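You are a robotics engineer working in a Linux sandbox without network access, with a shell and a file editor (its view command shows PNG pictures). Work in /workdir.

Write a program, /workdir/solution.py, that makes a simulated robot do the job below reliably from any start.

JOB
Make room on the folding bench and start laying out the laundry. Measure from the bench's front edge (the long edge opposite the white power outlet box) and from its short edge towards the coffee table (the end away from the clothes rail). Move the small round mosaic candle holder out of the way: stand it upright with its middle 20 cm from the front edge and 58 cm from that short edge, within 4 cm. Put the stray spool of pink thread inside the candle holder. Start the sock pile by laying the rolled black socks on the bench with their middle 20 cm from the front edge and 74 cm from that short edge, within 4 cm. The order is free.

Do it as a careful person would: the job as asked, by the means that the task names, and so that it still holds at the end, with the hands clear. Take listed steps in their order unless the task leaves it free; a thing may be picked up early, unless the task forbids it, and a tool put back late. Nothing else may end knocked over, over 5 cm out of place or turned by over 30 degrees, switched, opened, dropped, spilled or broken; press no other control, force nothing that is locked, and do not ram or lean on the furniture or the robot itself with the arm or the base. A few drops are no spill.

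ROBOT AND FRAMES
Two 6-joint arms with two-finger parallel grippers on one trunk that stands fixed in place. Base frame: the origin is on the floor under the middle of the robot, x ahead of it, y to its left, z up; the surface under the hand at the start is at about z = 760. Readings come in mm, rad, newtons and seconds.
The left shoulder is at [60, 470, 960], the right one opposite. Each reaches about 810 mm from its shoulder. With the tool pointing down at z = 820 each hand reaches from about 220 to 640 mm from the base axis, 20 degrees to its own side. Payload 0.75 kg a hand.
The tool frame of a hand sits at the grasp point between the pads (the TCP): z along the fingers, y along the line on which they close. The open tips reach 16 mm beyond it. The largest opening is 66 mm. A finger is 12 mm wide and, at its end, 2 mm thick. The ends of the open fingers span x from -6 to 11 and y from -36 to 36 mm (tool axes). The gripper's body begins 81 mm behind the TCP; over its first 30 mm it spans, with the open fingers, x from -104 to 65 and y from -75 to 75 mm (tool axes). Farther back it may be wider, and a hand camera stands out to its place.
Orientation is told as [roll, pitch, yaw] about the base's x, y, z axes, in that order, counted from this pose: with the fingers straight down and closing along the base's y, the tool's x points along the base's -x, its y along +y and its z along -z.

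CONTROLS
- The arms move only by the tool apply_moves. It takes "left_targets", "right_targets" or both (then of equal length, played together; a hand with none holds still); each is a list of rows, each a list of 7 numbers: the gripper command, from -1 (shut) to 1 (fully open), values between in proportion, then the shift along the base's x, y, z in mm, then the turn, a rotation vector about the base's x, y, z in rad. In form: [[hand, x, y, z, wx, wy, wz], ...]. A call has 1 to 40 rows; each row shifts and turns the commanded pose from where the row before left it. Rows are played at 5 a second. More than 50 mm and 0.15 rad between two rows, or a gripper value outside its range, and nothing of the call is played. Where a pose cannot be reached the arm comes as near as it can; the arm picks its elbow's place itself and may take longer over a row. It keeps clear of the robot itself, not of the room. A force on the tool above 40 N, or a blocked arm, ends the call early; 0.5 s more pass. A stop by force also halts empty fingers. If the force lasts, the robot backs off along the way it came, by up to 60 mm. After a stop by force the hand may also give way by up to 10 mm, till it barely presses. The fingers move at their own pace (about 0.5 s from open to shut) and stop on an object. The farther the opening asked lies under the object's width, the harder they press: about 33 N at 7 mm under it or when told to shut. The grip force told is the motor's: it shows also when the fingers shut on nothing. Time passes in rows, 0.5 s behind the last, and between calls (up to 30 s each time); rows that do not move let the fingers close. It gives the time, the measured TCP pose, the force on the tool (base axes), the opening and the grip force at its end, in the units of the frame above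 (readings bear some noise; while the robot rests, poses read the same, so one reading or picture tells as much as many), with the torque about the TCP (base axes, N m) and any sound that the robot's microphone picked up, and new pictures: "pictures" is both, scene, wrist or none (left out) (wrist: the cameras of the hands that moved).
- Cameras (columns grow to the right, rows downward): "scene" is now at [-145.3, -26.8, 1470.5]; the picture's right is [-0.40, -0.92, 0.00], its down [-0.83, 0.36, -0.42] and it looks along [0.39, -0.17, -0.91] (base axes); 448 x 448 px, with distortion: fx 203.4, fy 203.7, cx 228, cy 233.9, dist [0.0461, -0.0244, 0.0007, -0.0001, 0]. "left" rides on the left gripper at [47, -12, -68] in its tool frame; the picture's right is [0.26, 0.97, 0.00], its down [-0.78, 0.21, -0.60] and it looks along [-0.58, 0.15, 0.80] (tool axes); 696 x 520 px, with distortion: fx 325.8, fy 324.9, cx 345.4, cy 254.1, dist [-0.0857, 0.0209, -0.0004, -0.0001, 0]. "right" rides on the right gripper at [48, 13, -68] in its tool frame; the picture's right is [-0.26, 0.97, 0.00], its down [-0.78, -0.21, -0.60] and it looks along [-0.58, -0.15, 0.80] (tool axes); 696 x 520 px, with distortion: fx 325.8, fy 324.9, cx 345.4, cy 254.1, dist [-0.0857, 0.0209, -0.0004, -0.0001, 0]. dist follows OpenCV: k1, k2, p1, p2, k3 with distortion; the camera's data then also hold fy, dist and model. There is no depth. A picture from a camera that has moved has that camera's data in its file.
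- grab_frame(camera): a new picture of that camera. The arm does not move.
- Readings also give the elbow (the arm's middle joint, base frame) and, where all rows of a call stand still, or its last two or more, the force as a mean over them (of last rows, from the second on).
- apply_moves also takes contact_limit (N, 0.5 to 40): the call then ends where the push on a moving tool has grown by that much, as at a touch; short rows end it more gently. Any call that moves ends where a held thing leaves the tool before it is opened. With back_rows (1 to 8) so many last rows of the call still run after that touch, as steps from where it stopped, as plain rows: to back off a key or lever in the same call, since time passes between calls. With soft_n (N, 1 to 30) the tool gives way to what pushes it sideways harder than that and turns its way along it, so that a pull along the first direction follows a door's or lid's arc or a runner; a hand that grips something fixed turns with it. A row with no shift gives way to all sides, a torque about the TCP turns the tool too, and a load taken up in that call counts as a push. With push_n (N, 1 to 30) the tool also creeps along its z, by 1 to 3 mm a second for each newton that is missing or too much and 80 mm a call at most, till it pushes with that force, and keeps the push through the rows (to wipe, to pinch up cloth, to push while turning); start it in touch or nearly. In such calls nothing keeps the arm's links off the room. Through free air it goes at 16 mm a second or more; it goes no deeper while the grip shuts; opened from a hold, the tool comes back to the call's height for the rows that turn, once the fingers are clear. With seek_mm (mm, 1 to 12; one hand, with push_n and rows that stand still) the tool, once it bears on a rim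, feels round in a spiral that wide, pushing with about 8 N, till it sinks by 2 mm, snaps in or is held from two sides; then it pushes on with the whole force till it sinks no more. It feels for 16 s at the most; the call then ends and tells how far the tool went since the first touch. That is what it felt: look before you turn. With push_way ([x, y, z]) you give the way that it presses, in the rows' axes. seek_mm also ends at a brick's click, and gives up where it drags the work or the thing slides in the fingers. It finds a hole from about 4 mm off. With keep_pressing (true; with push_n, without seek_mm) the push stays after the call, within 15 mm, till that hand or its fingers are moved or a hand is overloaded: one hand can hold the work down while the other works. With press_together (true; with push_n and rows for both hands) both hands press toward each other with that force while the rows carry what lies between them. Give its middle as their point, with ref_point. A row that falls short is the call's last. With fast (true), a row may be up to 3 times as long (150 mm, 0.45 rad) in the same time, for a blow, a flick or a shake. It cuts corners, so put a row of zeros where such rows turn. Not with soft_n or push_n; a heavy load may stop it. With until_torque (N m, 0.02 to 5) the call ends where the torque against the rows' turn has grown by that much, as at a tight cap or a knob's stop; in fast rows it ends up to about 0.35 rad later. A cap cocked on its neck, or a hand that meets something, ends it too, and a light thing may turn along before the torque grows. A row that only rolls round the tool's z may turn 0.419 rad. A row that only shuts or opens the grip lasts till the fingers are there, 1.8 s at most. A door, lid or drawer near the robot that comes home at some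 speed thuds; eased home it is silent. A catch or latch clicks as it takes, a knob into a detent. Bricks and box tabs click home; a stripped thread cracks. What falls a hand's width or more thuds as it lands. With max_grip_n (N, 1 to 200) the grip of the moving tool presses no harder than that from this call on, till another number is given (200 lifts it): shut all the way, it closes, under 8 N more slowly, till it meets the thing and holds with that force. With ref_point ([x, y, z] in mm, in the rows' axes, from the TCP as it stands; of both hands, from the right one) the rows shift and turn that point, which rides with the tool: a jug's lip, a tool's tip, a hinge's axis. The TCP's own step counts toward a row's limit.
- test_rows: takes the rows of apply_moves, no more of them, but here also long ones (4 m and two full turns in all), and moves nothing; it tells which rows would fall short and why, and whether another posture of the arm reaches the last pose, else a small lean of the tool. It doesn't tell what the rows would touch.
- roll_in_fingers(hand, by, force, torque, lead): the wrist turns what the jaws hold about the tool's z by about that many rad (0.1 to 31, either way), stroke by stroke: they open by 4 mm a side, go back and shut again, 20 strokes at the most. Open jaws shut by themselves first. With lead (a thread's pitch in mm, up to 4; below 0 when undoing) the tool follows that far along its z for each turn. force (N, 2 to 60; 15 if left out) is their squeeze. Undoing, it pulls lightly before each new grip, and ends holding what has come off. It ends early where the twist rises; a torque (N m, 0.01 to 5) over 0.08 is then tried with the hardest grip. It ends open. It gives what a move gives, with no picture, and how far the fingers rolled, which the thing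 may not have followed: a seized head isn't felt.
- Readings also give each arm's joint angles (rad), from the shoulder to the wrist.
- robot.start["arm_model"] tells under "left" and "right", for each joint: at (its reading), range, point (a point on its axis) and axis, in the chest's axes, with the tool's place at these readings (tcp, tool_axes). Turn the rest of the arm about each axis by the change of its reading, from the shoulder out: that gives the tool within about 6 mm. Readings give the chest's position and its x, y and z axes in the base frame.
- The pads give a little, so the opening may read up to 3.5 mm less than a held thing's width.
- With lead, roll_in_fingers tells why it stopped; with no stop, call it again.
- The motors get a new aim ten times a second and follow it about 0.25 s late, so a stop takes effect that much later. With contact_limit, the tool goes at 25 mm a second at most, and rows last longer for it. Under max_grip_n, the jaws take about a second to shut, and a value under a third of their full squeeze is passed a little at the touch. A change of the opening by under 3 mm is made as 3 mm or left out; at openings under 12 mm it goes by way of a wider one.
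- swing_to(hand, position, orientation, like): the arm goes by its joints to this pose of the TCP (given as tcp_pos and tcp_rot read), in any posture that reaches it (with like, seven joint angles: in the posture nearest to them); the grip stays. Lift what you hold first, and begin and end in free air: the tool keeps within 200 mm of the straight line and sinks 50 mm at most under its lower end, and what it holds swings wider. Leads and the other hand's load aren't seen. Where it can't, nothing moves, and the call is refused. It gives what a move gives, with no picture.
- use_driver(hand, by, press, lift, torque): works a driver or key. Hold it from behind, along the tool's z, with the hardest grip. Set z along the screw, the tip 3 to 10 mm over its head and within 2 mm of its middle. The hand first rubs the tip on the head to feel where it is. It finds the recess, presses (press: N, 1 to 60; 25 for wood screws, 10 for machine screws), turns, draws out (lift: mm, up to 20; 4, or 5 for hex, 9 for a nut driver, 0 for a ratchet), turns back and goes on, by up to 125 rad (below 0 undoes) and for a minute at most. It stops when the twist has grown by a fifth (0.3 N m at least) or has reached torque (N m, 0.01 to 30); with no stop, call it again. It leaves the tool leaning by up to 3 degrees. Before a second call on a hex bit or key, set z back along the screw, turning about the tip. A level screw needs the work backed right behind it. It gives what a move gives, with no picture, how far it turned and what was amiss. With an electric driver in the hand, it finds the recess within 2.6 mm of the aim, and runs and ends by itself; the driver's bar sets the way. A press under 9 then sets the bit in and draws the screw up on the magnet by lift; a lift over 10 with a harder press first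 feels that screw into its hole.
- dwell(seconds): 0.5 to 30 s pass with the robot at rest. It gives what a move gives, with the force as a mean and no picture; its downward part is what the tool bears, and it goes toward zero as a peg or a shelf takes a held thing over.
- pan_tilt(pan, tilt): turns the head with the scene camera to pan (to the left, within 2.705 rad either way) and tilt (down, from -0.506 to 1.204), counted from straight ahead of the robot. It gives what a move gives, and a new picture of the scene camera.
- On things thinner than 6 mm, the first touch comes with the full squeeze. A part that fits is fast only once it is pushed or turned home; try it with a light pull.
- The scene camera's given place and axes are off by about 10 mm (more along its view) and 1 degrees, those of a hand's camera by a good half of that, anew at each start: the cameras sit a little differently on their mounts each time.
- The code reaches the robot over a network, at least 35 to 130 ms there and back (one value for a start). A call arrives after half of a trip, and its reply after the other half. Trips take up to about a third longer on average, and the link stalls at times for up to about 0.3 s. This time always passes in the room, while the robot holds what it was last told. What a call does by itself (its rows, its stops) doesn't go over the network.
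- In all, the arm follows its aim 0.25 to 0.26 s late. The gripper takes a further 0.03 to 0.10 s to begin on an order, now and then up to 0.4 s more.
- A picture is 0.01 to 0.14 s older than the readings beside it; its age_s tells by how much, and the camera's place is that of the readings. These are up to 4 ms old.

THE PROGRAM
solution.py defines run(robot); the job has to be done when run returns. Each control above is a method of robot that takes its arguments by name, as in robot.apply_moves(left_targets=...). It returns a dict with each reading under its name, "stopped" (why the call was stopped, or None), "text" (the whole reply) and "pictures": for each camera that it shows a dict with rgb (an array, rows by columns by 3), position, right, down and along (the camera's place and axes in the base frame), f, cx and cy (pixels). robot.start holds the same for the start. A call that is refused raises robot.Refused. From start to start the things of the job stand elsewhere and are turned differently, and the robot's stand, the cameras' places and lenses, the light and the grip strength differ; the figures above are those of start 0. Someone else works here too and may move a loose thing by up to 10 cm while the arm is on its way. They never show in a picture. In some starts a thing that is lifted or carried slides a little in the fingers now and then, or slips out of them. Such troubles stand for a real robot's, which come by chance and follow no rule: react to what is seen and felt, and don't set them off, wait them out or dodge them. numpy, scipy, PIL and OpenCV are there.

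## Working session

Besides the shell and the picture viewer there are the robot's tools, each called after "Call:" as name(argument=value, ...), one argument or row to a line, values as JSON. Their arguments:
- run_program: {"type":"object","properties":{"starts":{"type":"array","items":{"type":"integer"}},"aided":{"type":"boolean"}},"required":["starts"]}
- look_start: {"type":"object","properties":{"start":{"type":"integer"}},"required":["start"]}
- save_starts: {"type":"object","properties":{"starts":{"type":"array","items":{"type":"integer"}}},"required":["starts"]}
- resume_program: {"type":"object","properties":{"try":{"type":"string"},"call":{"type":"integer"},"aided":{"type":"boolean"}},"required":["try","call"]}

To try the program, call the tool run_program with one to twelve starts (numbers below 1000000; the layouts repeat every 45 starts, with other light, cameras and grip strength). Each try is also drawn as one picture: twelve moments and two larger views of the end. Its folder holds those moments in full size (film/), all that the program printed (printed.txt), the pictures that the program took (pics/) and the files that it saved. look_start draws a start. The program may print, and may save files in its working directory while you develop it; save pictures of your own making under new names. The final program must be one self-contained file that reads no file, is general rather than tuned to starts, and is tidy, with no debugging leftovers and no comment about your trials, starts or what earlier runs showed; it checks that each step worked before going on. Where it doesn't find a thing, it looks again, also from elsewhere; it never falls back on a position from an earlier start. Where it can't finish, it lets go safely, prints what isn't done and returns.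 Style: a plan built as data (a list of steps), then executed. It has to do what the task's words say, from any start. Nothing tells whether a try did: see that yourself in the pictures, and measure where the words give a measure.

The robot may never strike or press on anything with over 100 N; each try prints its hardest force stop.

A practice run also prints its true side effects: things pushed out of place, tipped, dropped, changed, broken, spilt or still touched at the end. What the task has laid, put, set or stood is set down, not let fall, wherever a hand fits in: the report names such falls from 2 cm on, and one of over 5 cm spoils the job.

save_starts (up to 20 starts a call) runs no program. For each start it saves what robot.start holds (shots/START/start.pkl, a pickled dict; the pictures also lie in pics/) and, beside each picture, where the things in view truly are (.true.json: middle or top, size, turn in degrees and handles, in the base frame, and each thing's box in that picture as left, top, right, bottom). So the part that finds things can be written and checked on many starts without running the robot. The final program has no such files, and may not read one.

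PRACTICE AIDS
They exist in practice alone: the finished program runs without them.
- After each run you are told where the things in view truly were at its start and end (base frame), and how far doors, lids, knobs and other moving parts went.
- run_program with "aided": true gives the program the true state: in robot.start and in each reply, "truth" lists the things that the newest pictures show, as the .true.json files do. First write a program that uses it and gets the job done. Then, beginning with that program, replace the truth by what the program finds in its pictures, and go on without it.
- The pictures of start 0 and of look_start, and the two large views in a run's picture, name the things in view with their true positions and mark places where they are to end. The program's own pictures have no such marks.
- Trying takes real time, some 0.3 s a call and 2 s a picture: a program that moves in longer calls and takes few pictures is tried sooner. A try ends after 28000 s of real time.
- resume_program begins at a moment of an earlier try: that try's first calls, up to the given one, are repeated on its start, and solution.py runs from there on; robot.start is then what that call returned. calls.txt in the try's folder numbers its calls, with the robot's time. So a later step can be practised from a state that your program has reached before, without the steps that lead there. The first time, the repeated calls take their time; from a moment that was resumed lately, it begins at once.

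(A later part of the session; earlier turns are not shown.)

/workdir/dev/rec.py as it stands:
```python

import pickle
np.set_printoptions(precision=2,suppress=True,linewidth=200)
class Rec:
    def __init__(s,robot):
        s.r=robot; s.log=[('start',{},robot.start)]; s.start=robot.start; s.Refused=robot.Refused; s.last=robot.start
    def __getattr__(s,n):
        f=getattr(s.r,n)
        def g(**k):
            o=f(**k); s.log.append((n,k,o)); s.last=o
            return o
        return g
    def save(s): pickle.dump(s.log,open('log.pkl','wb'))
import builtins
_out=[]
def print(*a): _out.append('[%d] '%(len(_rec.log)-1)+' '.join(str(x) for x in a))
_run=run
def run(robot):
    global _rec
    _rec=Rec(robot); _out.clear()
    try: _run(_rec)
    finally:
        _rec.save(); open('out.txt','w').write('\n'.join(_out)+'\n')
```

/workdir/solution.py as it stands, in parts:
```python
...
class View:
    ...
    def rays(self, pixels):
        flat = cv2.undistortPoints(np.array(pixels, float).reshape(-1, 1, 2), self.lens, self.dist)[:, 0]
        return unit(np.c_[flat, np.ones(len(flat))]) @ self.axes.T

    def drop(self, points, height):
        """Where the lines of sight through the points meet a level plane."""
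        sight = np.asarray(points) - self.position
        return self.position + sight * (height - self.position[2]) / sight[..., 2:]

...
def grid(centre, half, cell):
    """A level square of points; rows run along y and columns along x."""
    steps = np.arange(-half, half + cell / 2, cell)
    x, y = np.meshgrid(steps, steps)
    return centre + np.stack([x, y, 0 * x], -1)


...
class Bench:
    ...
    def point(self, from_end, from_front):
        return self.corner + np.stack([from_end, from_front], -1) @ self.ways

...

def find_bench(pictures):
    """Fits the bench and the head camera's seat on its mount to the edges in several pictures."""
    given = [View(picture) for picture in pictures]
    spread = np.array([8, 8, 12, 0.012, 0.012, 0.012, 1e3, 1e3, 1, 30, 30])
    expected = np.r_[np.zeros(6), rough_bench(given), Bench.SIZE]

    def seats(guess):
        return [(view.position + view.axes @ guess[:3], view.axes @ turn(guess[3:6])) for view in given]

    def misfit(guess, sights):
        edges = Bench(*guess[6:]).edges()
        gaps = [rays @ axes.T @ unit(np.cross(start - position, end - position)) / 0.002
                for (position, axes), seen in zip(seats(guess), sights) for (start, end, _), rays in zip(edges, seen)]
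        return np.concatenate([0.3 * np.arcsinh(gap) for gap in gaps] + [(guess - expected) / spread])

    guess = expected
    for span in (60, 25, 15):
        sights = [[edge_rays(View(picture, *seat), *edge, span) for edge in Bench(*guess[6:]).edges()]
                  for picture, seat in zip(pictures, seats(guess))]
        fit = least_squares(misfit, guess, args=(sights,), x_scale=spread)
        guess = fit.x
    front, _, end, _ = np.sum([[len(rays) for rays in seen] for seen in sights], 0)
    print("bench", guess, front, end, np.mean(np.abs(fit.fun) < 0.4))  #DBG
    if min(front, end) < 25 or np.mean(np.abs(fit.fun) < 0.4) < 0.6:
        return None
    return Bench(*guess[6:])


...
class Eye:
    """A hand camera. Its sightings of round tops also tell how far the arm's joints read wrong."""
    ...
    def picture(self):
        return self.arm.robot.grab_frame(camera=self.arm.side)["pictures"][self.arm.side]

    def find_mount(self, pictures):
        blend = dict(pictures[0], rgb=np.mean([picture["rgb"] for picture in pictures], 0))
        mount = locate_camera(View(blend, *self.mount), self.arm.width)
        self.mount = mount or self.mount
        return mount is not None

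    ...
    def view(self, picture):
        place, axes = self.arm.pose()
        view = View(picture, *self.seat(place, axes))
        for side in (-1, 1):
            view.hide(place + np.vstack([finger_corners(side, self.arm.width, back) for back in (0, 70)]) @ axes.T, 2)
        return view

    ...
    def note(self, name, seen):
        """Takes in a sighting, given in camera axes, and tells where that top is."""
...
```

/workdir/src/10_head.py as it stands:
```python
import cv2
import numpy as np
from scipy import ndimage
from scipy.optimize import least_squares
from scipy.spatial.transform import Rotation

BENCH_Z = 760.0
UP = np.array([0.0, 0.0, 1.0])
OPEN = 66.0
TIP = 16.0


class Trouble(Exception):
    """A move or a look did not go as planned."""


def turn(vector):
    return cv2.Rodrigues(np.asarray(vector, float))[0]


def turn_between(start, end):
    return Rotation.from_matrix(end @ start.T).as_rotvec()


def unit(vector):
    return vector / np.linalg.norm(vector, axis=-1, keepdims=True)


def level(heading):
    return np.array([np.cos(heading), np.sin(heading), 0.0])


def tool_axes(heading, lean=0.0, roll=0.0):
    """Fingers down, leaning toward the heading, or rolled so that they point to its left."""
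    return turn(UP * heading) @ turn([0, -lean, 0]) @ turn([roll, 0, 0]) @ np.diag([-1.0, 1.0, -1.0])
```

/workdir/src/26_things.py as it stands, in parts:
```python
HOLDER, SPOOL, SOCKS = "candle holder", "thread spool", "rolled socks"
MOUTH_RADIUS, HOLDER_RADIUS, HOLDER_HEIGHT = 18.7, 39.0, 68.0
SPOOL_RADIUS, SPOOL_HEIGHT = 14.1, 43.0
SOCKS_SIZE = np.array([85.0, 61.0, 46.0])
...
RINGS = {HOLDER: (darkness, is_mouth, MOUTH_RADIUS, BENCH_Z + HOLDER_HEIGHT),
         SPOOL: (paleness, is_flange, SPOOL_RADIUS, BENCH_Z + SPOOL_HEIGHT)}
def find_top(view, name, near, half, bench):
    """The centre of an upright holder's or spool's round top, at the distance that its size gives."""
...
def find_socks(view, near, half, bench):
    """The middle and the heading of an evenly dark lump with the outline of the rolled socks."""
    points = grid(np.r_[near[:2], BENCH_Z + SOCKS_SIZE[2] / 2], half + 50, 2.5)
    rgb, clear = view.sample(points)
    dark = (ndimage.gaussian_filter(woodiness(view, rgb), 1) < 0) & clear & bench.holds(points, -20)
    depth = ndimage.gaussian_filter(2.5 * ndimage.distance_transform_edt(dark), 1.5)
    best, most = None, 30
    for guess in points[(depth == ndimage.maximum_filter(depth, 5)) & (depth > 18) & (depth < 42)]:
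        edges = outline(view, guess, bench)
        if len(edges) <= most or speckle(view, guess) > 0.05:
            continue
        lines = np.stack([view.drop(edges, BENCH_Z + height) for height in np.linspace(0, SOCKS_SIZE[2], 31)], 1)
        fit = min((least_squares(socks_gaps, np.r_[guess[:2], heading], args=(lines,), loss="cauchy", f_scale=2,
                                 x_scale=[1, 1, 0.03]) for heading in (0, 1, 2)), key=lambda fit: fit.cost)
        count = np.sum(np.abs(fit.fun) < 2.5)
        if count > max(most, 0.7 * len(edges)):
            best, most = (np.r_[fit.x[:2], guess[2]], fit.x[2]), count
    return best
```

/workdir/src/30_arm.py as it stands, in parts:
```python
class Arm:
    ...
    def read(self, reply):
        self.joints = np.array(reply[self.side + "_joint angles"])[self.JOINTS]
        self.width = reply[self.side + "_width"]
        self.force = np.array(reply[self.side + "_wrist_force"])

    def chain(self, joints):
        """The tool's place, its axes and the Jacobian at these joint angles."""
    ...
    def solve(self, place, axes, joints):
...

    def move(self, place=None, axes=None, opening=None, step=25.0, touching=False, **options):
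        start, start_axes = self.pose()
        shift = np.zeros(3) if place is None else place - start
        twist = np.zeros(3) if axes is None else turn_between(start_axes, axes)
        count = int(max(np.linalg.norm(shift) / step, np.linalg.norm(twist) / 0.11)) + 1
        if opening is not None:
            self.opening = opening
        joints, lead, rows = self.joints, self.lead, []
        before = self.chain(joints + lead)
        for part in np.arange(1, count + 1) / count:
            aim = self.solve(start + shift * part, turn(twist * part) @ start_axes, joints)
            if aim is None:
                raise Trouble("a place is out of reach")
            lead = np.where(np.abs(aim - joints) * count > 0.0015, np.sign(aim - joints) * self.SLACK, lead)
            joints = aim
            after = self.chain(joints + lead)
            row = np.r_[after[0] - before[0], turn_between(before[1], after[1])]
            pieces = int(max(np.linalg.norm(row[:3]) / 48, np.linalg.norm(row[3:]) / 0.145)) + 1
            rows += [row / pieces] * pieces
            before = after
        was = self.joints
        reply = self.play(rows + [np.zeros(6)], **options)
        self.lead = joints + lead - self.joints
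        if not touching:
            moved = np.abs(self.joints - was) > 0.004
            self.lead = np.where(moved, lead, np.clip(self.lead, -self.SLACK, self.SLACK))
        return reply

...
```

```bash
cd /workdir && sed -i 's/0.7 \* len(edges)/0.78 * len(edges)/' src/26_things.py && python3 - <<'EOF'
s=open('src/30_arm.py').read()
s=s[:s.index('    def move(')]
s+='''    def strain(self, place, axes):
        """How awkward a pose is: a stretched elbow makes friction read as force, and a straight wrist spins."""
        way = place - self.shoulder
        joints = self.solve(place, axes, np.array([heading_of(way), 0.4, 1.8, 0.0, 0.94, 0.0]))
        if joints is None:
            return np.inf
        room = np.minimum(joints - self.limits[:, 0], self.limits[:, 1] - joints)
        shortfalls = [(1.3 - joints[2]) / 0.2, (0.65 - joints[4]) / 0.2, (0.4 - room.min()) / 0.1]
        return np.sum(np.maximum(shortfalls, 0) ** 2) + (joints[3] / 2) ** 2 + (joints[5] / 2) ** 2

    def move(self, place, axes, opening=None, step=30.0, touching=False, **options):
        """Goes straight to a pose. Each joint is led by the slack that its friction takes up."""
        start, start_axes = self.pose()
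        shift, twist = place - start, turn_between(start_axes, axes)
        count = int(max(np.linalg.norm(shift) / step, np.linalg.norm(twist) / 0.11)) + 1
        joints, lead, rows = self.joints, np.clip(self.lead, -self.SLACK, self.SLACK), []
        before = self.chain(joints + self.lead)
        for part in np.arange(1, count + 1) / count:
            aim = self.solve(start + shift * part, turn(twist * part) @ start_axes, joints)
            if aim is None:
                raise Trouble("a place is out of reach")
            lead = np.where(np.abs(aim - joints) * count > 0.002, np.sign(aim - joints) * self.SLACK, lead)
            joints = aim
            after = self.chain(joints + lead)
            row = np.r_[after[0] - before[0], turn_between(before[1], after[1])]
            pieces = int(max(np.linalg.norm(row[:3]) / 48, np.linalg.norm(row[3:]) / 0.145)) + 1
            rows += [row / pieces] * pieces
            before = after
        was = self.joints
        self.play(rows + [np.zeros(6)], opening, **options)
        self.lead = joints + lead - self.joints
        print("   move", place.round(), (self.pose()[0] - place).round(1), turn_between(axes, self.pose()[1]).round(3), "q", self.joints, "F", self.force, "w", self.width)  #DBG
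        if not touching:
            moved = np.abs(self.joints - was) > 0.004
            self.lead = np.where(moved, lead, np.clip(self.lead, -self.SLACK, self.SLACK))

    def play(self, rows, opening, **options):
        self.opening = self.opening if opening is None else opening
        grip = float(np.clip(2 * self.opening / OPEN - 1, -1, 1))
        for first in range(0, len(rows), 40):
            targets = [[grip, *map(float, row)] for row in rows[first:first + 40]]
            reply = self.robot.apply_moves(**{self.side + "_targets": targets}, **options)
            self.read(reply)
            if reply["stopped"]:
                self.lead = np.zeros(6)
                raise Trouble(f"the arm was stopped ({reply['stopped']})")

    def jaws(self, opening, rows=3, **options):
        self.play([np.zeros(6)] * rows, opening, **options)

    def lower(self, place, axes, beyond=14.0):
        """Goes down from just over a place till something bears the hand; tells whether anything does."""
        for depth in np.arange(-3.0, beyond + 1, 3.0):
            self.move(place - depth * UP, axes, step=8, touching=True)
            if self.pose()[0][2] > place[2] - depth + 3.5:
                return True
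        return False


'''
open('src/30_arm.py','w').write(s)
s=open('src/10_head.py').read()
s=s.replace('''def tool_axes(''','''def heading_of(way):
    return np.arctan2(way[1], way[0])


def apart(one, other):
    return np.linalg.norm((one - other)[..., :2], axis=-1)


def tool_axes(''')
open('src/10_head.py','w').write(s)
EOF
cat > src/50_grips.py <<'EOF'
WALL_SLANT = 0.72
PAD_MIDDLE = 3.5
SPOOL_BITE = 6.0
CARRY_HEIGHT = 28.0
RADIUS = {HOLDER: HOLDER_RADIUS, SPOOL: SPOOL_RADIUS, SOCKS: SOCKS_SIZE[0] / 2}
HEIGHT = {HOLDER: HOLDER_HEIGHT, SPOOL: SPOOL_HEIGHT, SOCKS: SOCKS_SIZE[2]}


def wall_grip(mouth, azimuth, side, slant=WALL_SLANT):
    """The holder is wider than the jaws, so they pinch its sloping wall with one finger in the mouth."""
    axes = tool_axes(azimuth + side * np.pi / 2, roll=-side * slant)
    return mouth + 22 * level(azimuth) - 3 * UP + axes @ [-PAD_MIDDLE, 0, 2], axes


def tip_grip(point, heading, lean=0.0):
    """The pose that has the very ends of the fingers on either side of a point."""
    axes = tool_axes(heading, lean)
    return point - axes @ [PAD_MIDDLE, 0, TIP], axes


def carried(pose, start, end, angle):
    """The hand's pose once what it holds has gone from start to end and turned about the vertical."""
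    spin = turn(UP * angle)
    return end + spin @ (pose[0] - start), spin @ pose[1]


def route(name, start, end, others):
    """A point on the way and a lift that take a load round the other things, or else over them."""
    vias = grid((start + end) / 2, 160, 16).reshape(-1, 3)
    paths = np.concatenate([np.linspace(start, vias, 25), np.linspace(vias, end, 25)])
    lifts = np.full(len(vias), CARRY_HEIGHT)
    costs = apart(start, vias) + apart(vias, end) + 0.01 * apart(vias, (start + end) / 2)
    for other, place in others.items():
        gaps = apart(paths, place) - RADIUS[name] - RADIUS[other]
        blocked = gaps.min(0) < min(14, gaps[0, 0] - 1, gaps[-1, 0] - 1)
        lifts = np.maximum(lifts, blocked * (HEIGHT[other] + 20))
        costs += 4 * np.clip(35 - gaps.min(0), 0, 21)
    best = np.argmin(costs + 5 * lifts)
    return vias[best], lifts[best]


EOF
cat > src/60_work.py <<'EOF'
class Worker:
    """Does the steps of the plan with the right hand, and keeps track of where things were last seen."""

    HEAD_VIEWS = [(-0.1, 0.7), (-0.3, 1.2), (-0.8, 0.9), (-1.3, 1.2), (-1.3, 0.6)]
    SEARCH_SPOTS = [(800, 150), (930, 150), (680, 150), (850, 270), (850, 40), (560, 200), (720, 290), (1030, 200)]

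    def __init__(self, robot):
        self.robot = robot
        self.arm, self.idle_arm = Arm(robot, "right"), Arm(robot, "left")
        self.eye = Eye(self.arm)
        self.bench = None
        self.places = {}
        self.socks_heading = 0.0

    def bearing(self, place):
        return heading_of(place - self.arm.shoulder)

    def easiest(self, options, poses, cost=lambda *option: 0.0):
        """Of several ways to do something, the one whose poses strain the arm least."""
        strains = [sum(self.arm.strain(*pose) for pose in poses(*option)) + cost(*option) for option in options]
        print("easiest", options[int(np.argmin(strains))], min(strains))  #DBG
        if min(strains) > 40:
            raise Trouble("a place is out of reach")
        return options[int(np.argmin(strains))]

    def clear_hands(self):
        place, axes = self.arm.pose()
        if place[2] < BENCH_Z + 130:
            self.arm.move(np.r_[place[:2] - 40 * axes[:2, 2], BENCH_Z + 140], axes)
        self.arm.move(np.array([300.0, -300.0, 1080.0]), tool_axes(0.5), OPEN, step=40)

    def measure_bench(self):
        self.idle_arm.move(np.array([330.0, 450.0, 1060.0]), tool_axes(0), step=40)
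        self.clear_hands()
        pictures = [self.robot.pan_tilt(pan=pan, tilt=tilt)["pictures"]["scene"] for pan, tilt in self.HEAD_VIEWS]
        self.bench = find_bench(pictures)

    def seat_camera(self):
        pictures = []
        for spot in [(700, 120), (600, 150), (800, 100), (500, 150)]:
            self.hover(self.bench.point(*spot), 170)
            pictures.append(self.eye.picture())
            if self.eye.find_mount(pictures):
                self.take_in(self.eye.view(pictures[-1]))
                return

    def hover(self, place, height):
        """Brings the hand's camera to where it sees a place well."""
        heading = self.bearing(place)

        def poses(back, lean):
            return [(np.r_[place[:2], BENCH_Z + height] - back * level(heading), tool_axes(heading, lean))]

        options = [((height - 60) * np.tan(lean + ahead), lean) for lean in np.arange(0, 0.9, 0.15) for ahead in (0, 0.2)]
        best = self.easiest(options, poses, lambda back, lean: lean + back / 100)
        self.arm.move(*poses(*best)[0], OPEN, step=40)

    def take_in(self, view):
        """Notes every thing that a view shows, and gives their names."""
        near = view.drop(view.position + view.rays([view.lens[0, 2], 150])[0], BENCH_Z)
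        half = min(1.1 * np.linalg.norm(near - view.position), 320)
        seen = set()
        socks = find_socks(view, near, half, self.bench)
        for name in RINGS:
            top = find_top(view, name, near, half, self.bench)
            if top is not None:
                self.places[name] = self.eye.note(name, (top - view.position) @ view.axes)
                seen.add(name)
        if socks and (HOLDER not in self.places or apart(socks[0], self.places[HOLDER]) > 55):
            self.places[SOCKS], self.socks_heading = socks
            seen.add(SOCKS)
        print("seen", *[(n, self.places[n].round(), err(n, self.places[n])) for n in seen])  #DBG
        return seen

    def look(self):
        return self.take_in(self.eye.view(self.eye.picture()))

    def find(self, name):
        """Looks for a thing where it was last seen and then all over, and ends hovering over it."""
        spots = [self.places[name]] if name in self.places else []
        for spot in spots + [self.bench.point(*spot) for spot in self.SEARCH_SPOTS]:
            self.hover(spot, 210)
            if name in self.look():
                self.hover(self.places[name], 150)
                if name in self.look():
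                    return self.places[name]
        raise Trouble(f"the {name} cannot be found")

    def home_in(self, name, grip, stages):
        """Closes in on a thing along the fingers, with a look at each stage; gives the gripping pose."""
        for back, opening in stages:
            aim = self.places[name]
            place, axes = grip(aim)
            self.arm.move(place - back * axes[:, 2], axes, opening, step=25)
            if name not in self.look() or apart(aim, self.places[name]) > 15:
                raise Trouble(f"the {name} is no longer where it was")
        place, axes = grip(self.places[name])
        self.arm.move(place, axes, step=9, touching=True)
        snap(self, "at grip")  #DBG
        return place, axes

    def check_grip(self, name):
        if self.arm.width < {HOLDER: 1.2, SPOOL: 15, SOCKS: 8}[name]:
            raise Trouble(f"the {name} is not in the fingers")

    def carry(self, name, pose, end):
        """Takes the held thing low over the bench; gives the hand's pose that would set it down."""
        start = self.places[name]
        end = np.r_[end[:2], start[2]]
        others = {other: place for other, place in self.places.items() if apart(place, start) > 25}
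        via, lift = route(name, start, end, others)
        part = apart(start, via) / (apart(start, via) + apart(via, end) + 1e-6)

        def poses(angle):
            return [carried(pose, start, point + lift * UP, share * angle) for point, share in ((via, part), (end, 1))]

        angle, = self.easiest([(angle,) for angle in np.arange(-2.0, 2.1, 0.25)], poses, lambda angle: 0.3 * angle ** 2)
        print("route", via, lift)  #DBG
        self.arm.move(pose[0] + lift * UP, self.arm.pose()[1], step=12)
        snap(self, "lifted")  #DBG
        self.check_grip(name)
        for waypoint in poses(angle):
            self.arm.move(*waypoint, step=24)
            self.check_grip(name)
        snap(self, "carried")  #DBG
        self.places[name] = end
        return carried(pose, start, end, angle)

    def stand_holder(self, *spot):
        mouth = self.find(HOLDER)
        options = [(self.bearing(mouth) + swing, side, slant) for swing in np.arange(-2.0, 2.1, 0.25)
                   for side in (-1, 1) for slant in (0.63, 0.72, 0.82, 0.92)]
        azimuth, side, slant = self.easiest(options, lambda *way: [wall_grip(mouth, *way)],
                                            lambda *way: 60 * (way[2] - 0.63) ** 2)
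        self.home_in(HOLDER, lambda top: wall_grip(top, azimuth, side, slant), [(70, 40), (42, 17)])
        self.arm.jaws(0, max_grip_n=200)
        self.check_grip(HOLDER)
        place, axes = self.carry(HOLDER, wall_grip(self.places[HOLDER], azimuth, side), self.bench.point(*spot))
        self.arm.move(place + 10 * UP, axes, step=10)
        self.arm.lower(place, axes)
        snap(self, "down")  #DBG
        self.arm.move(*self.arm.pose(), touching=True)
        self.arm.jaws(13)
        snap(self, "open")  #DBG
        self.arm.move(self.arm.pose()[0] - 60 * axes[:, 2], axes, step=10)

    def put_spool(self):
        top = self.find(SPOOL)
        heading = self.bearing(top)
        lean, = self.easiest([(lean,) for lean in np.arange(0, 1.0, 0.1)], lambda lean: [tip_grip(top + 30 * UP, heading, lean)],
                             lambda lean: 8 * lean)
        self.home_in(SPOOL, lambda top: tip_grip(top - SPOOL_BITE * UP, heading, lean), [(50, 60), (20, 48)])
        self.arm.jaws(0, max_grip_n=200)
        self.check_grip(SPOOL)
        top, mouth = self.places[SPOOL], self.places[HOLDER]
        place, axes = self.arm.pose()
        self.places[SPOOL] = top - axes[:, 1] * ((top - place) @ axes[:, 1])
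        print("in hand", (top - place) @ axes)  #DBG
        place, axes = self.carry(SPOOL, (place, axes), mouth + 85 * level(heading_of(top - mouth)))
        hold = place - self.places[SPOOL]
        over = (SPOOL_HEIGHT + 18) * UP + hold
        self.arm.move(np.r_[self.places[SPOOL][:2], mouth[2]] + over, axes, step=20)
        self.arm.move(mouth + over - 42 * axes[:, 1], axes, step=20)
        self.look()
        mouth = self.places[HOLDER]
        self.arm.move(mouth + over, axes, step=15)
        self.arm.move(mouth + over - 12 * UP, axes, step=8)
        snap(self, "over")  #DBG
        self.arm.move(mouth + over - 30 * UP, axes, step=8, touching=True)
        self.arm.move(mouth + hold + 10 * UP, axes, step=10, touching=True)
        self.arm.move(mouth + hold + 4 * UP, axes, step=10, touching=True)
        snap(self, "in")  #DBG
        self.arm.jaws(33)
        snap(self, "open")  #DBG
        self.arm.move(mouth + hold + 12 * UP, axes, step=4)
        self.arm.move(mouth + hold + 60 * UP, axes, OPEN)
        snap(self, "out")  #DBG

    def lay_socks(self, *spot):
        middle = self.find(SOCKS)
        flip, lean = self.easiest([(flip, lean) for flip in (0, np.pi) for lean in (0, 0.3, 0.6)],
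                                  lambda flip, lean: [tip_grip(middle, self.socks_heading + flip, lean)], lambda flip, lean: 5 * lean)
        heading = self.socks_heading + flip

        def grip(middle):
            return tip_grip(middle - 15 * UP, heading + (self.socks_heading - heading + np.pi / 2) % np.pi - np.pi / 2, lean)

        pose = self.home_in(SOCKS, grip, [(110, OPEN), (65, OPEN)])
        self.arm.jaws(0, 5, max_grip_n=200)
        snap(self, "shut")  #DBG
        self.check_grip(SOCKS)
        place, axes = self.carry(SOCKS, (self.arm.pose()[0], pose[1]), self.bench.point(*spot))
        self.arm.move(place + 10 * UP, axes, step=10)
        self.arm.lower(place, axes, 3)
        snap(self, "down")  #DBG
        self.arm.jaws(OPEN)
        self.arm.move(self.arm.pose()[0] - 80 * axes[:, 2], axes, step=15)


EOF
cat > dev/exp_h.py <<'EOF'
def run(robot):
    w=Worker(robot)
    w.measure_bench();w.seat_camera()
    for f in (lambda:w.stand_holder(580,200),lambda:w.find(HOLDER),w.put_spool,lambda:w.lay_socks(740,200)):
        for k in range(2):
            try: f();break
            except Trouble as e:
                print('TROUBLE',e);p,R=w.arm.pose();w.arm.move(p-R[:,2]*50,R,30)
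    w.hover(w.places[HOLDER],150);w.look()
    w.clear_hands()
EOF
cat >> dev/rec.py <<'EOF'
def _tr(n):
    for _,_,o in reversed(_rec.log):
        for t in o.get('truth',[]):
            if t['name'].endswith(n): return t
def err(n,p):
    t=_tr(n)
    return None if t is None else (p[:2]-t['centre'][:2]).round()
def snap(w,tag):
    if 'truth' not in w.robot.start: return
    w.eye.picture();print('SNAP',tag,'w',w.arm.width,'tcp',w.arm.pose()[0].round(),*[(t['centre'],t.get('tilt')) for t in map(_tr,(HOLDER,SPOOL,SOCKS)) if t])
EOF
cat src/*.py dev/exp_h.py dev/rec.py > solution.py && python3 -c "import solution"
```

```text
(no output)
```

Call:
run_program(
  starts=[0,2,9,12],
  aided=true,
)

```text
start 0: the program ran to its end; ended at 112 s after 94 calls; force stops 0; side effects: none; picture: runs/008_start0/film.png
truly, at the start (base frame, mm): mosaic candle holder middle [562.0, 15.0, 794.0], turned -37.0 degrees; front of the bench top [318.0, -177.0, 760.0], turned -135.0 degrees; thread spool middle [486.0, -204.0, 781.0], turned -32.0 degrees; rolled socks middle [304.0, -130.0, 781.0]; washcloth middle [443.0, -426.0, 766.0], its own corners [[452.0, -259.0, 763.0], [277.0, -497.0, 763.0], [311.0, -464.0, 769.0], [544.0, -292.0, 763.0]], 59% lying open
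truly, at the end (base frame, mm): mosaic candle holder middle [310.0, -275.0, 794.0], turned -95.0 degrees; front of the bench top [318.0, -177.0, 760.0], turned -135.0 degrees; thread spool middle [311.0, -277.0, 786.0], turned -30.0 degrees; rolled socks middle [412.0, -151.0, 781.0]; washcloth middle [443.0, -426.0, 766.0], its own corners [[452.0, -259.0, 763.0], [277.0, -497.0, 763.0], [311.0, -464.0, 769.0], [544.0, -292.0, 763.0]], 59% lying open

start 2: the program ran to its end; ended at 110 s after 96 calls; force stops 0; side effects: none; picture: runs/008_start2/film.png
truly, at the start (base frame, mm): mosaic candle holder middle [295.0, -71.0, 794.0], turned 104.0 degrees; front of the bench top [283.0, -212.0, 760.0], turned -135.0 degrees; thread spool middle [460.0, -236.0, 781.0], turned 63.0 degrees; rolled socks middle [269.0, -166.0, 781.0]; washcloth middle [407.0, -461.0, 766.0], its own corners [[417.0, -295.0, 763.0], [242.0, -533.0, 763.0], [276.0, -499.0, 769.0], [509.0, -327.0, 763.0]], 59% lying open
truly, at the end (base frame, mm): mosaic candle holder middle [285.0, -316.0, 794.0], turned 62.0 degrees; front of the bench top [283.0, -212.0, 760.0], turned -135.0 degrees; thread spool middle [288.0, -315.0, 786.0], turned 63.0 degrees; rolled socks middle [400.0, -204.0, 781.0]; washcloth middle [407.0, -461.0, 766.0], its own corners [[417.0, -295.0, 763.0], [242.0, -533.0, 763.0], [276.0, -499.0, 769.0], [509.0, -327.0, 763.0]], 59% lying open

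start 9: the program ran to its end; ended at 144 s after 116 calls; force stops 0; side effects: mosaic ball is still touched; picture: runs/008_start9/film.png
truly, at the start (base frame, mm): mosaic candle holder middle [366.0, -117.0, 794.0], turned 162.0 degrees; front of the bench top [283.0, -212.0, 760.0], turned -135.0 degrees; thread spool middle [611.0, -99.0, 781.0], turned -101.0 degrees; rolled socks middle [269.0, -166.0, 781.0]; washcloth middle [407.0, -461.0, 766.0], its own corners [[416.0, -295.0, 763.0], [242.0, -533.0, 763.0], [276.0, -499.0, 769.0], [509.0, -328.0, 763.0]], 59% lying open
truly, at the end (base frame, mm): mosaic candle holder middle [289.0, -326.0, 1048.0], turned 105.0 degrees; front of the bench top [283.0, -212.0, 760.0], turned -135.0 degrees; thread spool middle [291.0, -318.0, 1036.0], turned -96.0 degrees; rolled socks middle [269.0, -166.0, 781.0]; washcloth middle [407.0, -461.0, 766.0], its own corners [[416.0, -295.0, 763.0], [242.0, -533.0, 763.0], [276.0, -499.0, 769.0], [509.0, -328.0, 763.0]], 59% lying open

start 12: the program ran to its end; ended at 132 s after 115 calls; force stops 0; side effects: mosaic ball tipped; mosaic ball was dropped, not set down; mosaic candle holder was let fall 11 cm into its place; picture: runs/008_start12/film.png
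truly, at the start (base frame, mm): mosaic candle holder middle [383.0, -103.0, 794.0], turned 74.0 degrees; front of the bench top [318.0, -177.0, 760.0], turned -135.0 degrees; thread spool middle [548.0, -180.0, 781.0], turned 55.0 degrees; rolled socks middle [304.0, -130.0, 781.0]; washcloth middle [443.0, -426.0, 766.0], its own corners [[452.0, -259.0, 763.0], [277.0, -497.0, 763.0], [311.0, -464.0, 769.0], [544.0, -292.0, 763.0]], 59% lying open
truly, at the end (base frame, mm): mosaic candle holder middle [491.0, -117.0, 797.0], turned 95.0 degrees; front of the bench top [318.0, -177.0, 760.0], turned -135.0 degrees; thread spool middle [488.0, -116.0, 784.0], turned -10.0 degrees; rolled socks middle [426.0, -171.0, 781.0]; washcloth middle [443.0, -426.0, 766.0], its own corners [[452.0, -259.0, 763.0], [277.0, -497.0, 763.0], [311.0, -464.0, 769.0], [544.0, -292.0, 763.0]], 59% lying open
```

```bash
cd /workdir && sed 's/np.float64//g; s/array//g' runs/008_start9/out.txt | cut -c1-210 | head -110
```

```text
[1]    move [ 330.  450. 1060.] [-0.1  1.3  7.1] [-0.02  0.01  0.  ] q [ 0.05 -0.29  1.85  0.02  1.58  0.05] F [ 0.9 -1.5 -8.4] w 66.0
[2]    move [ 300. -300. 1080.] [ 0.1  0.  -1. ] [0.   0.01 0.  ] q [ 0.61 -0.21  1.74  0.01  1.62  0.11] F [12.9  8.2  7.5] w 66.0
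[7] bench [   7.53    2.14  -14.81    0.     -0.01    0.01 -274.16 -586.76    0.79 1834.24  950.38] 104 145 0.9679633867276888
[7] easiest ((0.0), (0.0)) 2.0540828026660774e-07
[8]    move [ 305. -175.  930.] [-2.4 -2.5 -2. ] [ 0.  0. -0.] q [0.88 0.15 1.83 0.   1.16 0.  ] F [ -8.9 -12.6   0.2] w 66.0
[9] note candle holder 0 [(0.1)] [-0.   -0.12 -0.17 -0.09 -0.25 -0.  ] [ 370.63 -118.83  827.51] [ 370.31 -119.09  828.  ]
[9] seen ('candle holder', ([ 370., -119.,  828.]), ([ 4., -2.])) ('rolled socks', ([ 262., -163.,  783.]), ([-7.,  3.]))
[9] easiest ((0.0), (0.0)) 7.818909195644403e-07
[10]    move [ 370. -119.  970.] [ 0.6  1.  -2.4] [-0. -0. -0.] q [0.85 0.41 1.32 0.   1.43 0.  ] F [-14.6 -15.4  -5.9] w 66.0
[11] note candle holder 0 [(0.4), (1.8)] [-0.    0.09  0.14 -4.16 -0.73 -1.74] [ 379.72 -128.5   828.98] [ 379.93 -128.37  828.  ]
[11] seen ('candle holder', ([ 380., -128.,  828.]), ([ 14., -11.]))
[11] easiest ((0.0), (0.0)) 0.0015360615066458915
[12]    move [ 380. -128.  910.] [-2.5  1.   2.3] [-0.  0. -0.] q [0.82 0.44 1.44 0.07 1.27 0.04] F [1.9 3.  7.5] w 66.0
[13] note candle holder 0 [(1.9), (3.1)] [-0.    0.18  0.07 -2.47 -0.18 -3.56] [ 369.25 -125.04  828.95] [ 369.5  -124.85  828.  ]
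[13] seen ('candle holder', ([ 369., -125.,  828.]), ([ 3., -8.]))
[13] easiest ((2.589956877850364), -1, 0.63) 0.18462215259019743
[14]    move [ 387. -131.  880.] [ 2.  -2.3 -2.5] [ 0.    0.01 -0.01] q [ 0.57  0.67  1.31  0.61  1.49 -0.52] F [-19. -10.   0.] w 40.0
[15] note candle holder 0 [(3.1), (3.3)] [-0.    0.17  0.04 -2.53 -0.61 -3.46] [ 372.06 -122.71  827.71] [ 372.1 -122.9  828. ]
[15] seen ('candle holder', ([ 372., -123.,  828.]), ([ 6., -6.]))
[16]    move [ 375. -121.  857.] [-1.3  0.2  0.8] [-0. -0. -0.] q [ 0.61  0.68  1.35  0.62  1.43 -0.53] F [3.9 1.4 5.4] w 17.1
[17] note candle holder 0 [(3.7), (3.8)] [-0.    0.24  0.06 -2.75 -0.5  -3.36] [ 372.4  -124.85  828.4 ] [ 372.41 -124.61  828.  ]
[17] seen ('candle holder', ([ 372., -125.,  828.]), ([ 6., -8.]))
[18]    move [ 355. -109.  823.] [-0.2 -0.   2.6] [ 0.    0.   -0.01] q [ 0.65  0.71  1.42  0.65  1.32 -0.56] F [3.1 1.5 9.1] w 16.7
[19] SNAP at grip w 16.7 tcp [ 354. -110.  826.] ([366.0, -116.0, 795.0], 2) ([611.0, -99.0, 781.0], 0) ([269.0, -166.0, 781.0], None)
[20] easiest ((0.0),) 0.566811140839553
[20] route [ 388.56 -204.64  828.  ] 28.0
[21]    move [ 354. -109.  851.] [-0.9 -0.4 -5.7] [-0.01  0.01 -0.  ] q [ 0.65  0.68  1.4   0.65  1.38 -0.52] F [  3.6   3.1 -10.7] w 2.8
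[22] SNAP lifted w 2.8 tcp [ 353. -110.  846.] ([365.0, -117.0, 817.0], 6) ([611.0, -99.0, 781.0], 0) ([269.0, -166.0, 781.0], None)
[23]    move [ 371. -189.  851.] [-0.3  0.2  2. ] [ 0.01 -0.01 -0.  ] q [ 0.46  0.61  1.54  0.65  1.44 -0.73] F [17.  10.  -8.8] w 2.8
[24]    move [ 259. -301.  851.] [2.3 2.2 9.9] [ 0.01 -0.   -0.  ] q [ 0.31  0.24  2.18  0.61  1.29 -0.98] F [14.4  4.9 -8.2] w 2.8
[25] SNAP carried w 2.8 tcp [ 261. -299.  861.] ([274.0, -306.0, 831.0], 1) ([611.0, -99.0, 781.0], 0) ([269.0, -166.0, 781.0], None)
[26]    move [ 259. -301.  833.] [-0.9 -2.3  2.2] [ 0.   -0.01 -0.  ] q [ 0.3   0.3   2.2   0.61  1.22 -1.02] F [4.3 1.  5.3] w 2.8
[27]    move [ 259. -301.  826.] [ 0.2 -0.6 -0.3] [-0.01 -0.   -0.  ] q [ 0.31  0.33  2.2   0.61  1.19 -1.02] F [-10.5  -5.    5. ] w 2.8
[28]    move [ 259. -301.  823.] [ 0.2 -0.6  1.2] [-0.01 -0.   -0.  ] q [ 0.31  0.34  2.2   0.61  1.19 -1.02] F [-12.1  -6.7  11.2] w 2.8
[29]    move [ 259. -301.  820.] [0.9 0.3 4.3] [-0.    0.   -0.01] q [ 0.31  0.34  2.19  0.62  1.19 -1.02] F [-7.6 -6.  20.3] w 2.8
[30] SNAP down w 2.8 tcp [ 260. -301.  825.] ([273.0, -309.0, 795.0], 2) ([611.0, -99.0, 781.0], 0) ([269.0, -166.0, 781.0], None)
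[31]    move [ 260. -301.  825.] [ 0.  0. -0.] [-0.  0. -0.] q [ 0.31  0.34  2.19  0.62  1.19 -1.02] F [-11.9  -6.    8.8] w 2.8
[33] SNAP open w 11.1 tcp [ 260. -300.  825.] ([275.0, -309.0, 795.0], 4) ([611.0, -99.0, 781.0], 0) ([269.0, -166.0, 781.0], None)
[34]    move [ 294. -321.  870.] [-0.7  1.  -3.1] [-0.01  0.01  0.01] q [ 0.23  0.29  2.06  0.54  1.38 -0.97] F [ -2.6   1.3 -10.8] w 12.8
[34] easiest ((0.0), (0.0)) 0.0014065705279949579
[35]    move [ 277. -317.  970.] [2.6 0.5 1.5] [-0.01 -0.01  0.01] q [ 0.62 -0.26  2.14  0.04  1.26  0.05] F [  2.4   0.3 -10.2] w 66.0
[36] note candle holder 1 [(3.9), (7884.5)] [-0.    0.21  0.11 -2.75 -0.55 -3.35] [ 275.27 -315.51  829.38] [ 275.57 -315.38  828.  ]
[36] note thread spool 2 [(4.1)] [-0.    0.22  0.11 -2.77 -0.5  -3.36] [ 604.11 -122.94  810.48] [ 616.56 -115.82  803.  ]
[36] seen ('candle holder', ([ 276., -315.,  828.]), ([ 3., -6.])) ('thread spool', ([ 617., -116.,  803.]), ([  6., -17.])) ('rolled socks', ([ 270., -178.,  783.]), ([  1., -12.]))
[36] easiest ((0.0), (0.0)) 0.0014125050927572852
[37]    move [ 276. -315.  910.] [-2.3 -1.8  1.1] [-0.01  0.    0.  ] q [ 0.62 -0.18  2.29  0.04  1.04  0.06] F [ 2.  -0.5  8.3] w 66.0
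[38] note candle holder 1 [(4.2), (4.2)] [-0.    0.21  0.14 -2.79 -0.49 -3.38] [ 275.   -316.34  828.51] [ 275.17 -316.27  828.  ]
[38] seen ('candle holder', ([ 275., -316.,  828.]), ([ 2., -7.]))
[38] easiest ((114.03065987005141), (0.44999999999999996)) 1.5917431265641124
[39]    move [ 520. -177.  970.] [ 1.4  1.4 -7.4] [-0.    0.01 -0.  ] q [0.57 0.39 1.41 0.05 0.9  0.06] F [-14.9 -10.1  -1.4] w 66.0
[40] note thread spool 2 [(4.2), (4.5)] [-0.    0.19  0.14 -2.82 -0.54 -3.85] [ 615.78 -111.52  803.33] [ 616.06 -111.36  803.  ]
[40] seen ('thread spool', ([ 616., -111.,  803.]), ([  5., -12.]))
[40] easiest ((68.41839592203085), (0.44999999999999996)) 1.1923178040228026
[41]    move [ 559. -148.  910.] [-0.8 -1.2 -1. ] [-0.  0. -0.] q [0.57 0.59 1.26 0.05 0.85 0.07] F [-17.7 -12.2  -0.3] w 66.0
[42] note thread spool 2 [(4.7), (4.7)] [-0.    0.13  0.2  -2.81 -0.61 -3.84] [ 617.89 -110.82  801.31] [ 616.38 -111.62  803.  ]
[42] seen ('thread spool', ([ 616., -112.,  803.]), ([  5., -13.]))
[42] easiest ((0.6000000000000001),) 5.908809322868396
[43]    move [ 587. -130.  853.] [-2.1 -1.7 -2.5] [-0.  0. -0.] q [0.57 0.72 1.3  0.05 0.53 0.07] F [ 1.1 -0.7  4.8] w 60.0
[44] note thread spool 2 [(5.4), (5.7)] [-0.   -0.07  0.43 -2.84 -0.8  -3.84] [ 617.23 -111.4   802.02] [ 615.84 -112.1   803.  ]
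[44] seen ('thread spool', ([ 616., -112.,  803.]), ([  5., -13.]))
[45]    move [ 601. -122.  829.] [-1.7 -0.1 -2.7] [-0. -0.  0.] q [0.57 0.82 1.2  0.05 0.53 0.07] F [-18.  -12.7   4. ] w 48.0
[46] note thread spool 2 [(6.0), (6.7)] [-0.   -0.17  0.55 -2.79 -0.87 -3.89] [ 616.12 -110.9   802.42] [ 615.06 -111.42  803.  ]
[46] seen ('thread spool', ([ 615., -111.,  803.]), ([  4., -12.]))
[47]    move [ 610. -115.  812.] [0.4 1.8 1.5] [ 0. -0.  0.] q [0.58 0.89 1.1  0.05 0.55 0.07] F [-21.7 -13.9   3. ] w 48.0
[48] SNAP at grip w 48.0 tcp [ 610. -113.  814.] ([273.0, -309.0, 794.0], 0) ([611.0, -99.0, 781.0], 0) ([269.0, -166.0, 781.0], None)
[49] in hand [ 2.96 -1.54 11.19]
[49] easiest ((1.25),) 2.5214707580248725
[49] route [ 481.1  -191.26  803.  ] 28.0
[50]    move [ 611. -112.  842.] [ -1.2  -0.8 -13.5] [-0.01  0.02  0.  ] q [0.58 0.87 1.08 0.05 0.61 0.07] F [-2.  -1.6 -9.7] w 26.5
[51] SNAP lifted w 26.5 tcp [ 610. -113.  828.] ([273.0, -309.0, 794.0], 0) ([609.0, -98.0, 797.0], 1) ([269.0, -166.0, 781.0], None)
[52]    move [ 480. -195.  842.] [ 2.5  2.6 13.7] [0.03 0.01 0.01] q [ 0.41  0.45  1.79  0.9   0.63 -1.36] F [15.6  8.6 -7.8] w 26.5
[53]    move [ 349. -276.  842.] [ 0.1 -0.1  7.5] [0.02 0.01 0.  ] q [ 0.25  0.25  2.16  0.87  0.94 -2.09] F [12.6  4.7 -8.6] w 26.5
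[54] SNAP carried w 26.5 tcp [ 349. -276.  849.] ([273.0, -309.0, 794.0], 0) ([344.0, -260.0, 820.0], 2) ([269.0, -166.0, 781.0], None)
[55]    move [ 349. -276.  900.] [ 1.3 -1.5 -0.7] [ 0.01 -0.   -0.  ] q [ 0.25  0.12  2.12  0.78  1.04 -1.94] F [ -1.1  -0.8 -10.4] w 26.5
[56]    move [ 317. -310.  900.] [1.1 3.2 2.9] [ 0. -0. -0.] q [ 0.18  0.01  2.25  0.76  1.06 -2.  ] F [14.1  3.9 -5.5] w 26.5
[57] seen
[58]    move [ 276. -320.  900.] [0.4 0.3 2.9] [ 0. -0.  0.] q [ 0.16 -0.12  2.4   0.77  1.06 -2.03] F [14.3  3.3 -3.9] w 26.5
[59]    move [ 276. -320.  888.] [-1.4 -1.7  0.3] [-0.   -0.   -0.01] q [ 0.16 -0.09  2.43  0.79  1.01 -2.07] F [2.4 1.1 7.4] w 26.5
[60] SNAP over w 26.5 tcp [ 275. -322.  888.] ([273.0, -309.0, 794.0], 0) ([271.0, -308.0, 858.0], 0) ([269.0, -166.0, 781.0], None)
[61]    move [ 276. -320.  870.] [-1.3  1.5  0.3] [-0.    0.01  0.  ] q [ 0.17 -0.02  2.44  0.82  0.96 -2.12] F [ 2.7 -2.2  7.3] w 26.5
[62]    move [ 276. -320.  849.] [-1.1  0.2 -0.2] [-0.    0.01  0.01] q [ 0.17  0.05  2.46  0.87  0.9  -2.21] F [2.8 0.8 7.7] w 26.5
[63]    move [ 276. -320.  843.] [-0.8  0.4 -0.2] [-0.    0.    0.01] q [ 0.17  0.07  2.47  0.89  0.88 -2.24] F [3.7 0.  7.7] w 26.5
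[64] SNAP in w 26.5 tcp [ 275. -320.  843.] ([273.0, -309.0, 794.0], 0) ([272.0, -305.0, 813.0], 1) ([269.0, -166.0, 781.0], None)
[66] SNAP open w 31.7 tcp [ 276. -319.  842.] ([273.0, -310.0, 795.0], 2) ([273.0, -302.0, 787.0], 2) ([269.0, -166.0, 781.0], None)
[67]    move [ 276. -320.  851.] [-1.1 -0.3 -1.7] [-0.    0.01  0.01] q [ 0.16  0.05  2.46  0.86  0.9  -2.21] F [ -2.1   0.3 -14.7] w 33.5
[68]    move [ 276. -320.  899.] [ 2.1  0.4 -1. ] [-0.01 -0.   -0.  ] q [ 0.17 -0.1   2.4   0.76  1.04 -2.03] F [ -0.4  -0.5 -14.4] w 66.0
[69] SNAP out w 66.0 tcp [ 278. -320.  898.] ([301.0, -302.0, 846.0], 18) ([303.0, -307.0, 838.0], 18) ([269.0, -166.0, 781.0], None)
[69] easiest ((0.0), (0.0)) 0.0017172111618494975
[70]    move [ 270. -178.  970.] [-0.1  0.1 -0.9] [-0.02 -0.    0.02] q [0.95 0.06 1.8  0.04 1.31 0.06] F [ -7.7 -12.8  -6.3] w 66.0
[71] note candle holder 3 [(6.7), (4307.4)] [-0.   -0.17  0.55 -2.79 -0.87 -3.89] [479.5  144.07 829.39] [481.19 146.5  828.  ]
[71] seen ('candle holder', ([481., 146., 828.]), ([208., 355.]))
[71] easiest ((0.0), (0.0)) 0.12810104919408338
[72]    move [ 396. -125.  970.] [ 1.  -0.5 -5.1] [-0. -0.  0.] q [0.8  0.46 1.24 0.05 1.46 0.07] F [-16.4 -15.8  -7.7] w 66.0
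[73] seen
[73] easiest ((81.94537347656858), (0.3)) 1.1211731870724613
[74]    move [431. -92. 970.] [ 0.  -0.5 -9.6] [-0.01  0.02 -0.01] q [0.79 0.44 1.31 0.05 1.13 0.07] F [18.1 19.5  0.9] w 66.0
[75] seen
[75] easiest ((0.0), (0.0)) 0.0017182319711966793
[76]    move [ 312. -211.  970.] [ 1.1  2.3 11.3] [ 0.01 -0.02  0.01] q [0.81 0.04 1.78 0.04 1.31 0.07] F [12.3 13.3 -1.6] w 66.0
[77] seen ('rolled socks', ([ 275., -176.,  783.]), ([  6., -10.]))
[77] easiest ((0.0), (0.0)) 0.0017179867978962529
[78]    move [ 275. -176.  910.] [-2.2 -2.3  3.4] [ 0.01  0.   -0.01] q [0.94 0.12 1.92 0.06 1.1  0.07] F [2.5 1.3 5.3] w 66.0
[79] seen
[79] easiest ((54.75427422456368), (0.15)) 0.6992620116861905
[80]    move [ 471. -204.  970.] [-1.4  0.8 -6.7] [-0.01  0.   -0.  ] q [0.58 0.38 1.38 0.04 1.25 0.07] F [-18.  -12.1  -6.3] w 66.0
[81] seen
[81] easiest ((54.75427422456368), (0.15)) 0.6992620092988318
[82]    move [324. -58. 970.] [2.4 0.8 0.3] [-0.    0.    0.01] q [1.   0.38 1.35 0.05 1.27 0.06] F [-11.5 -18.1  -6.8] w 66.0
[83] seen
[83] easiest ((0.0), (0.0)) 0.0017163855742529414
```

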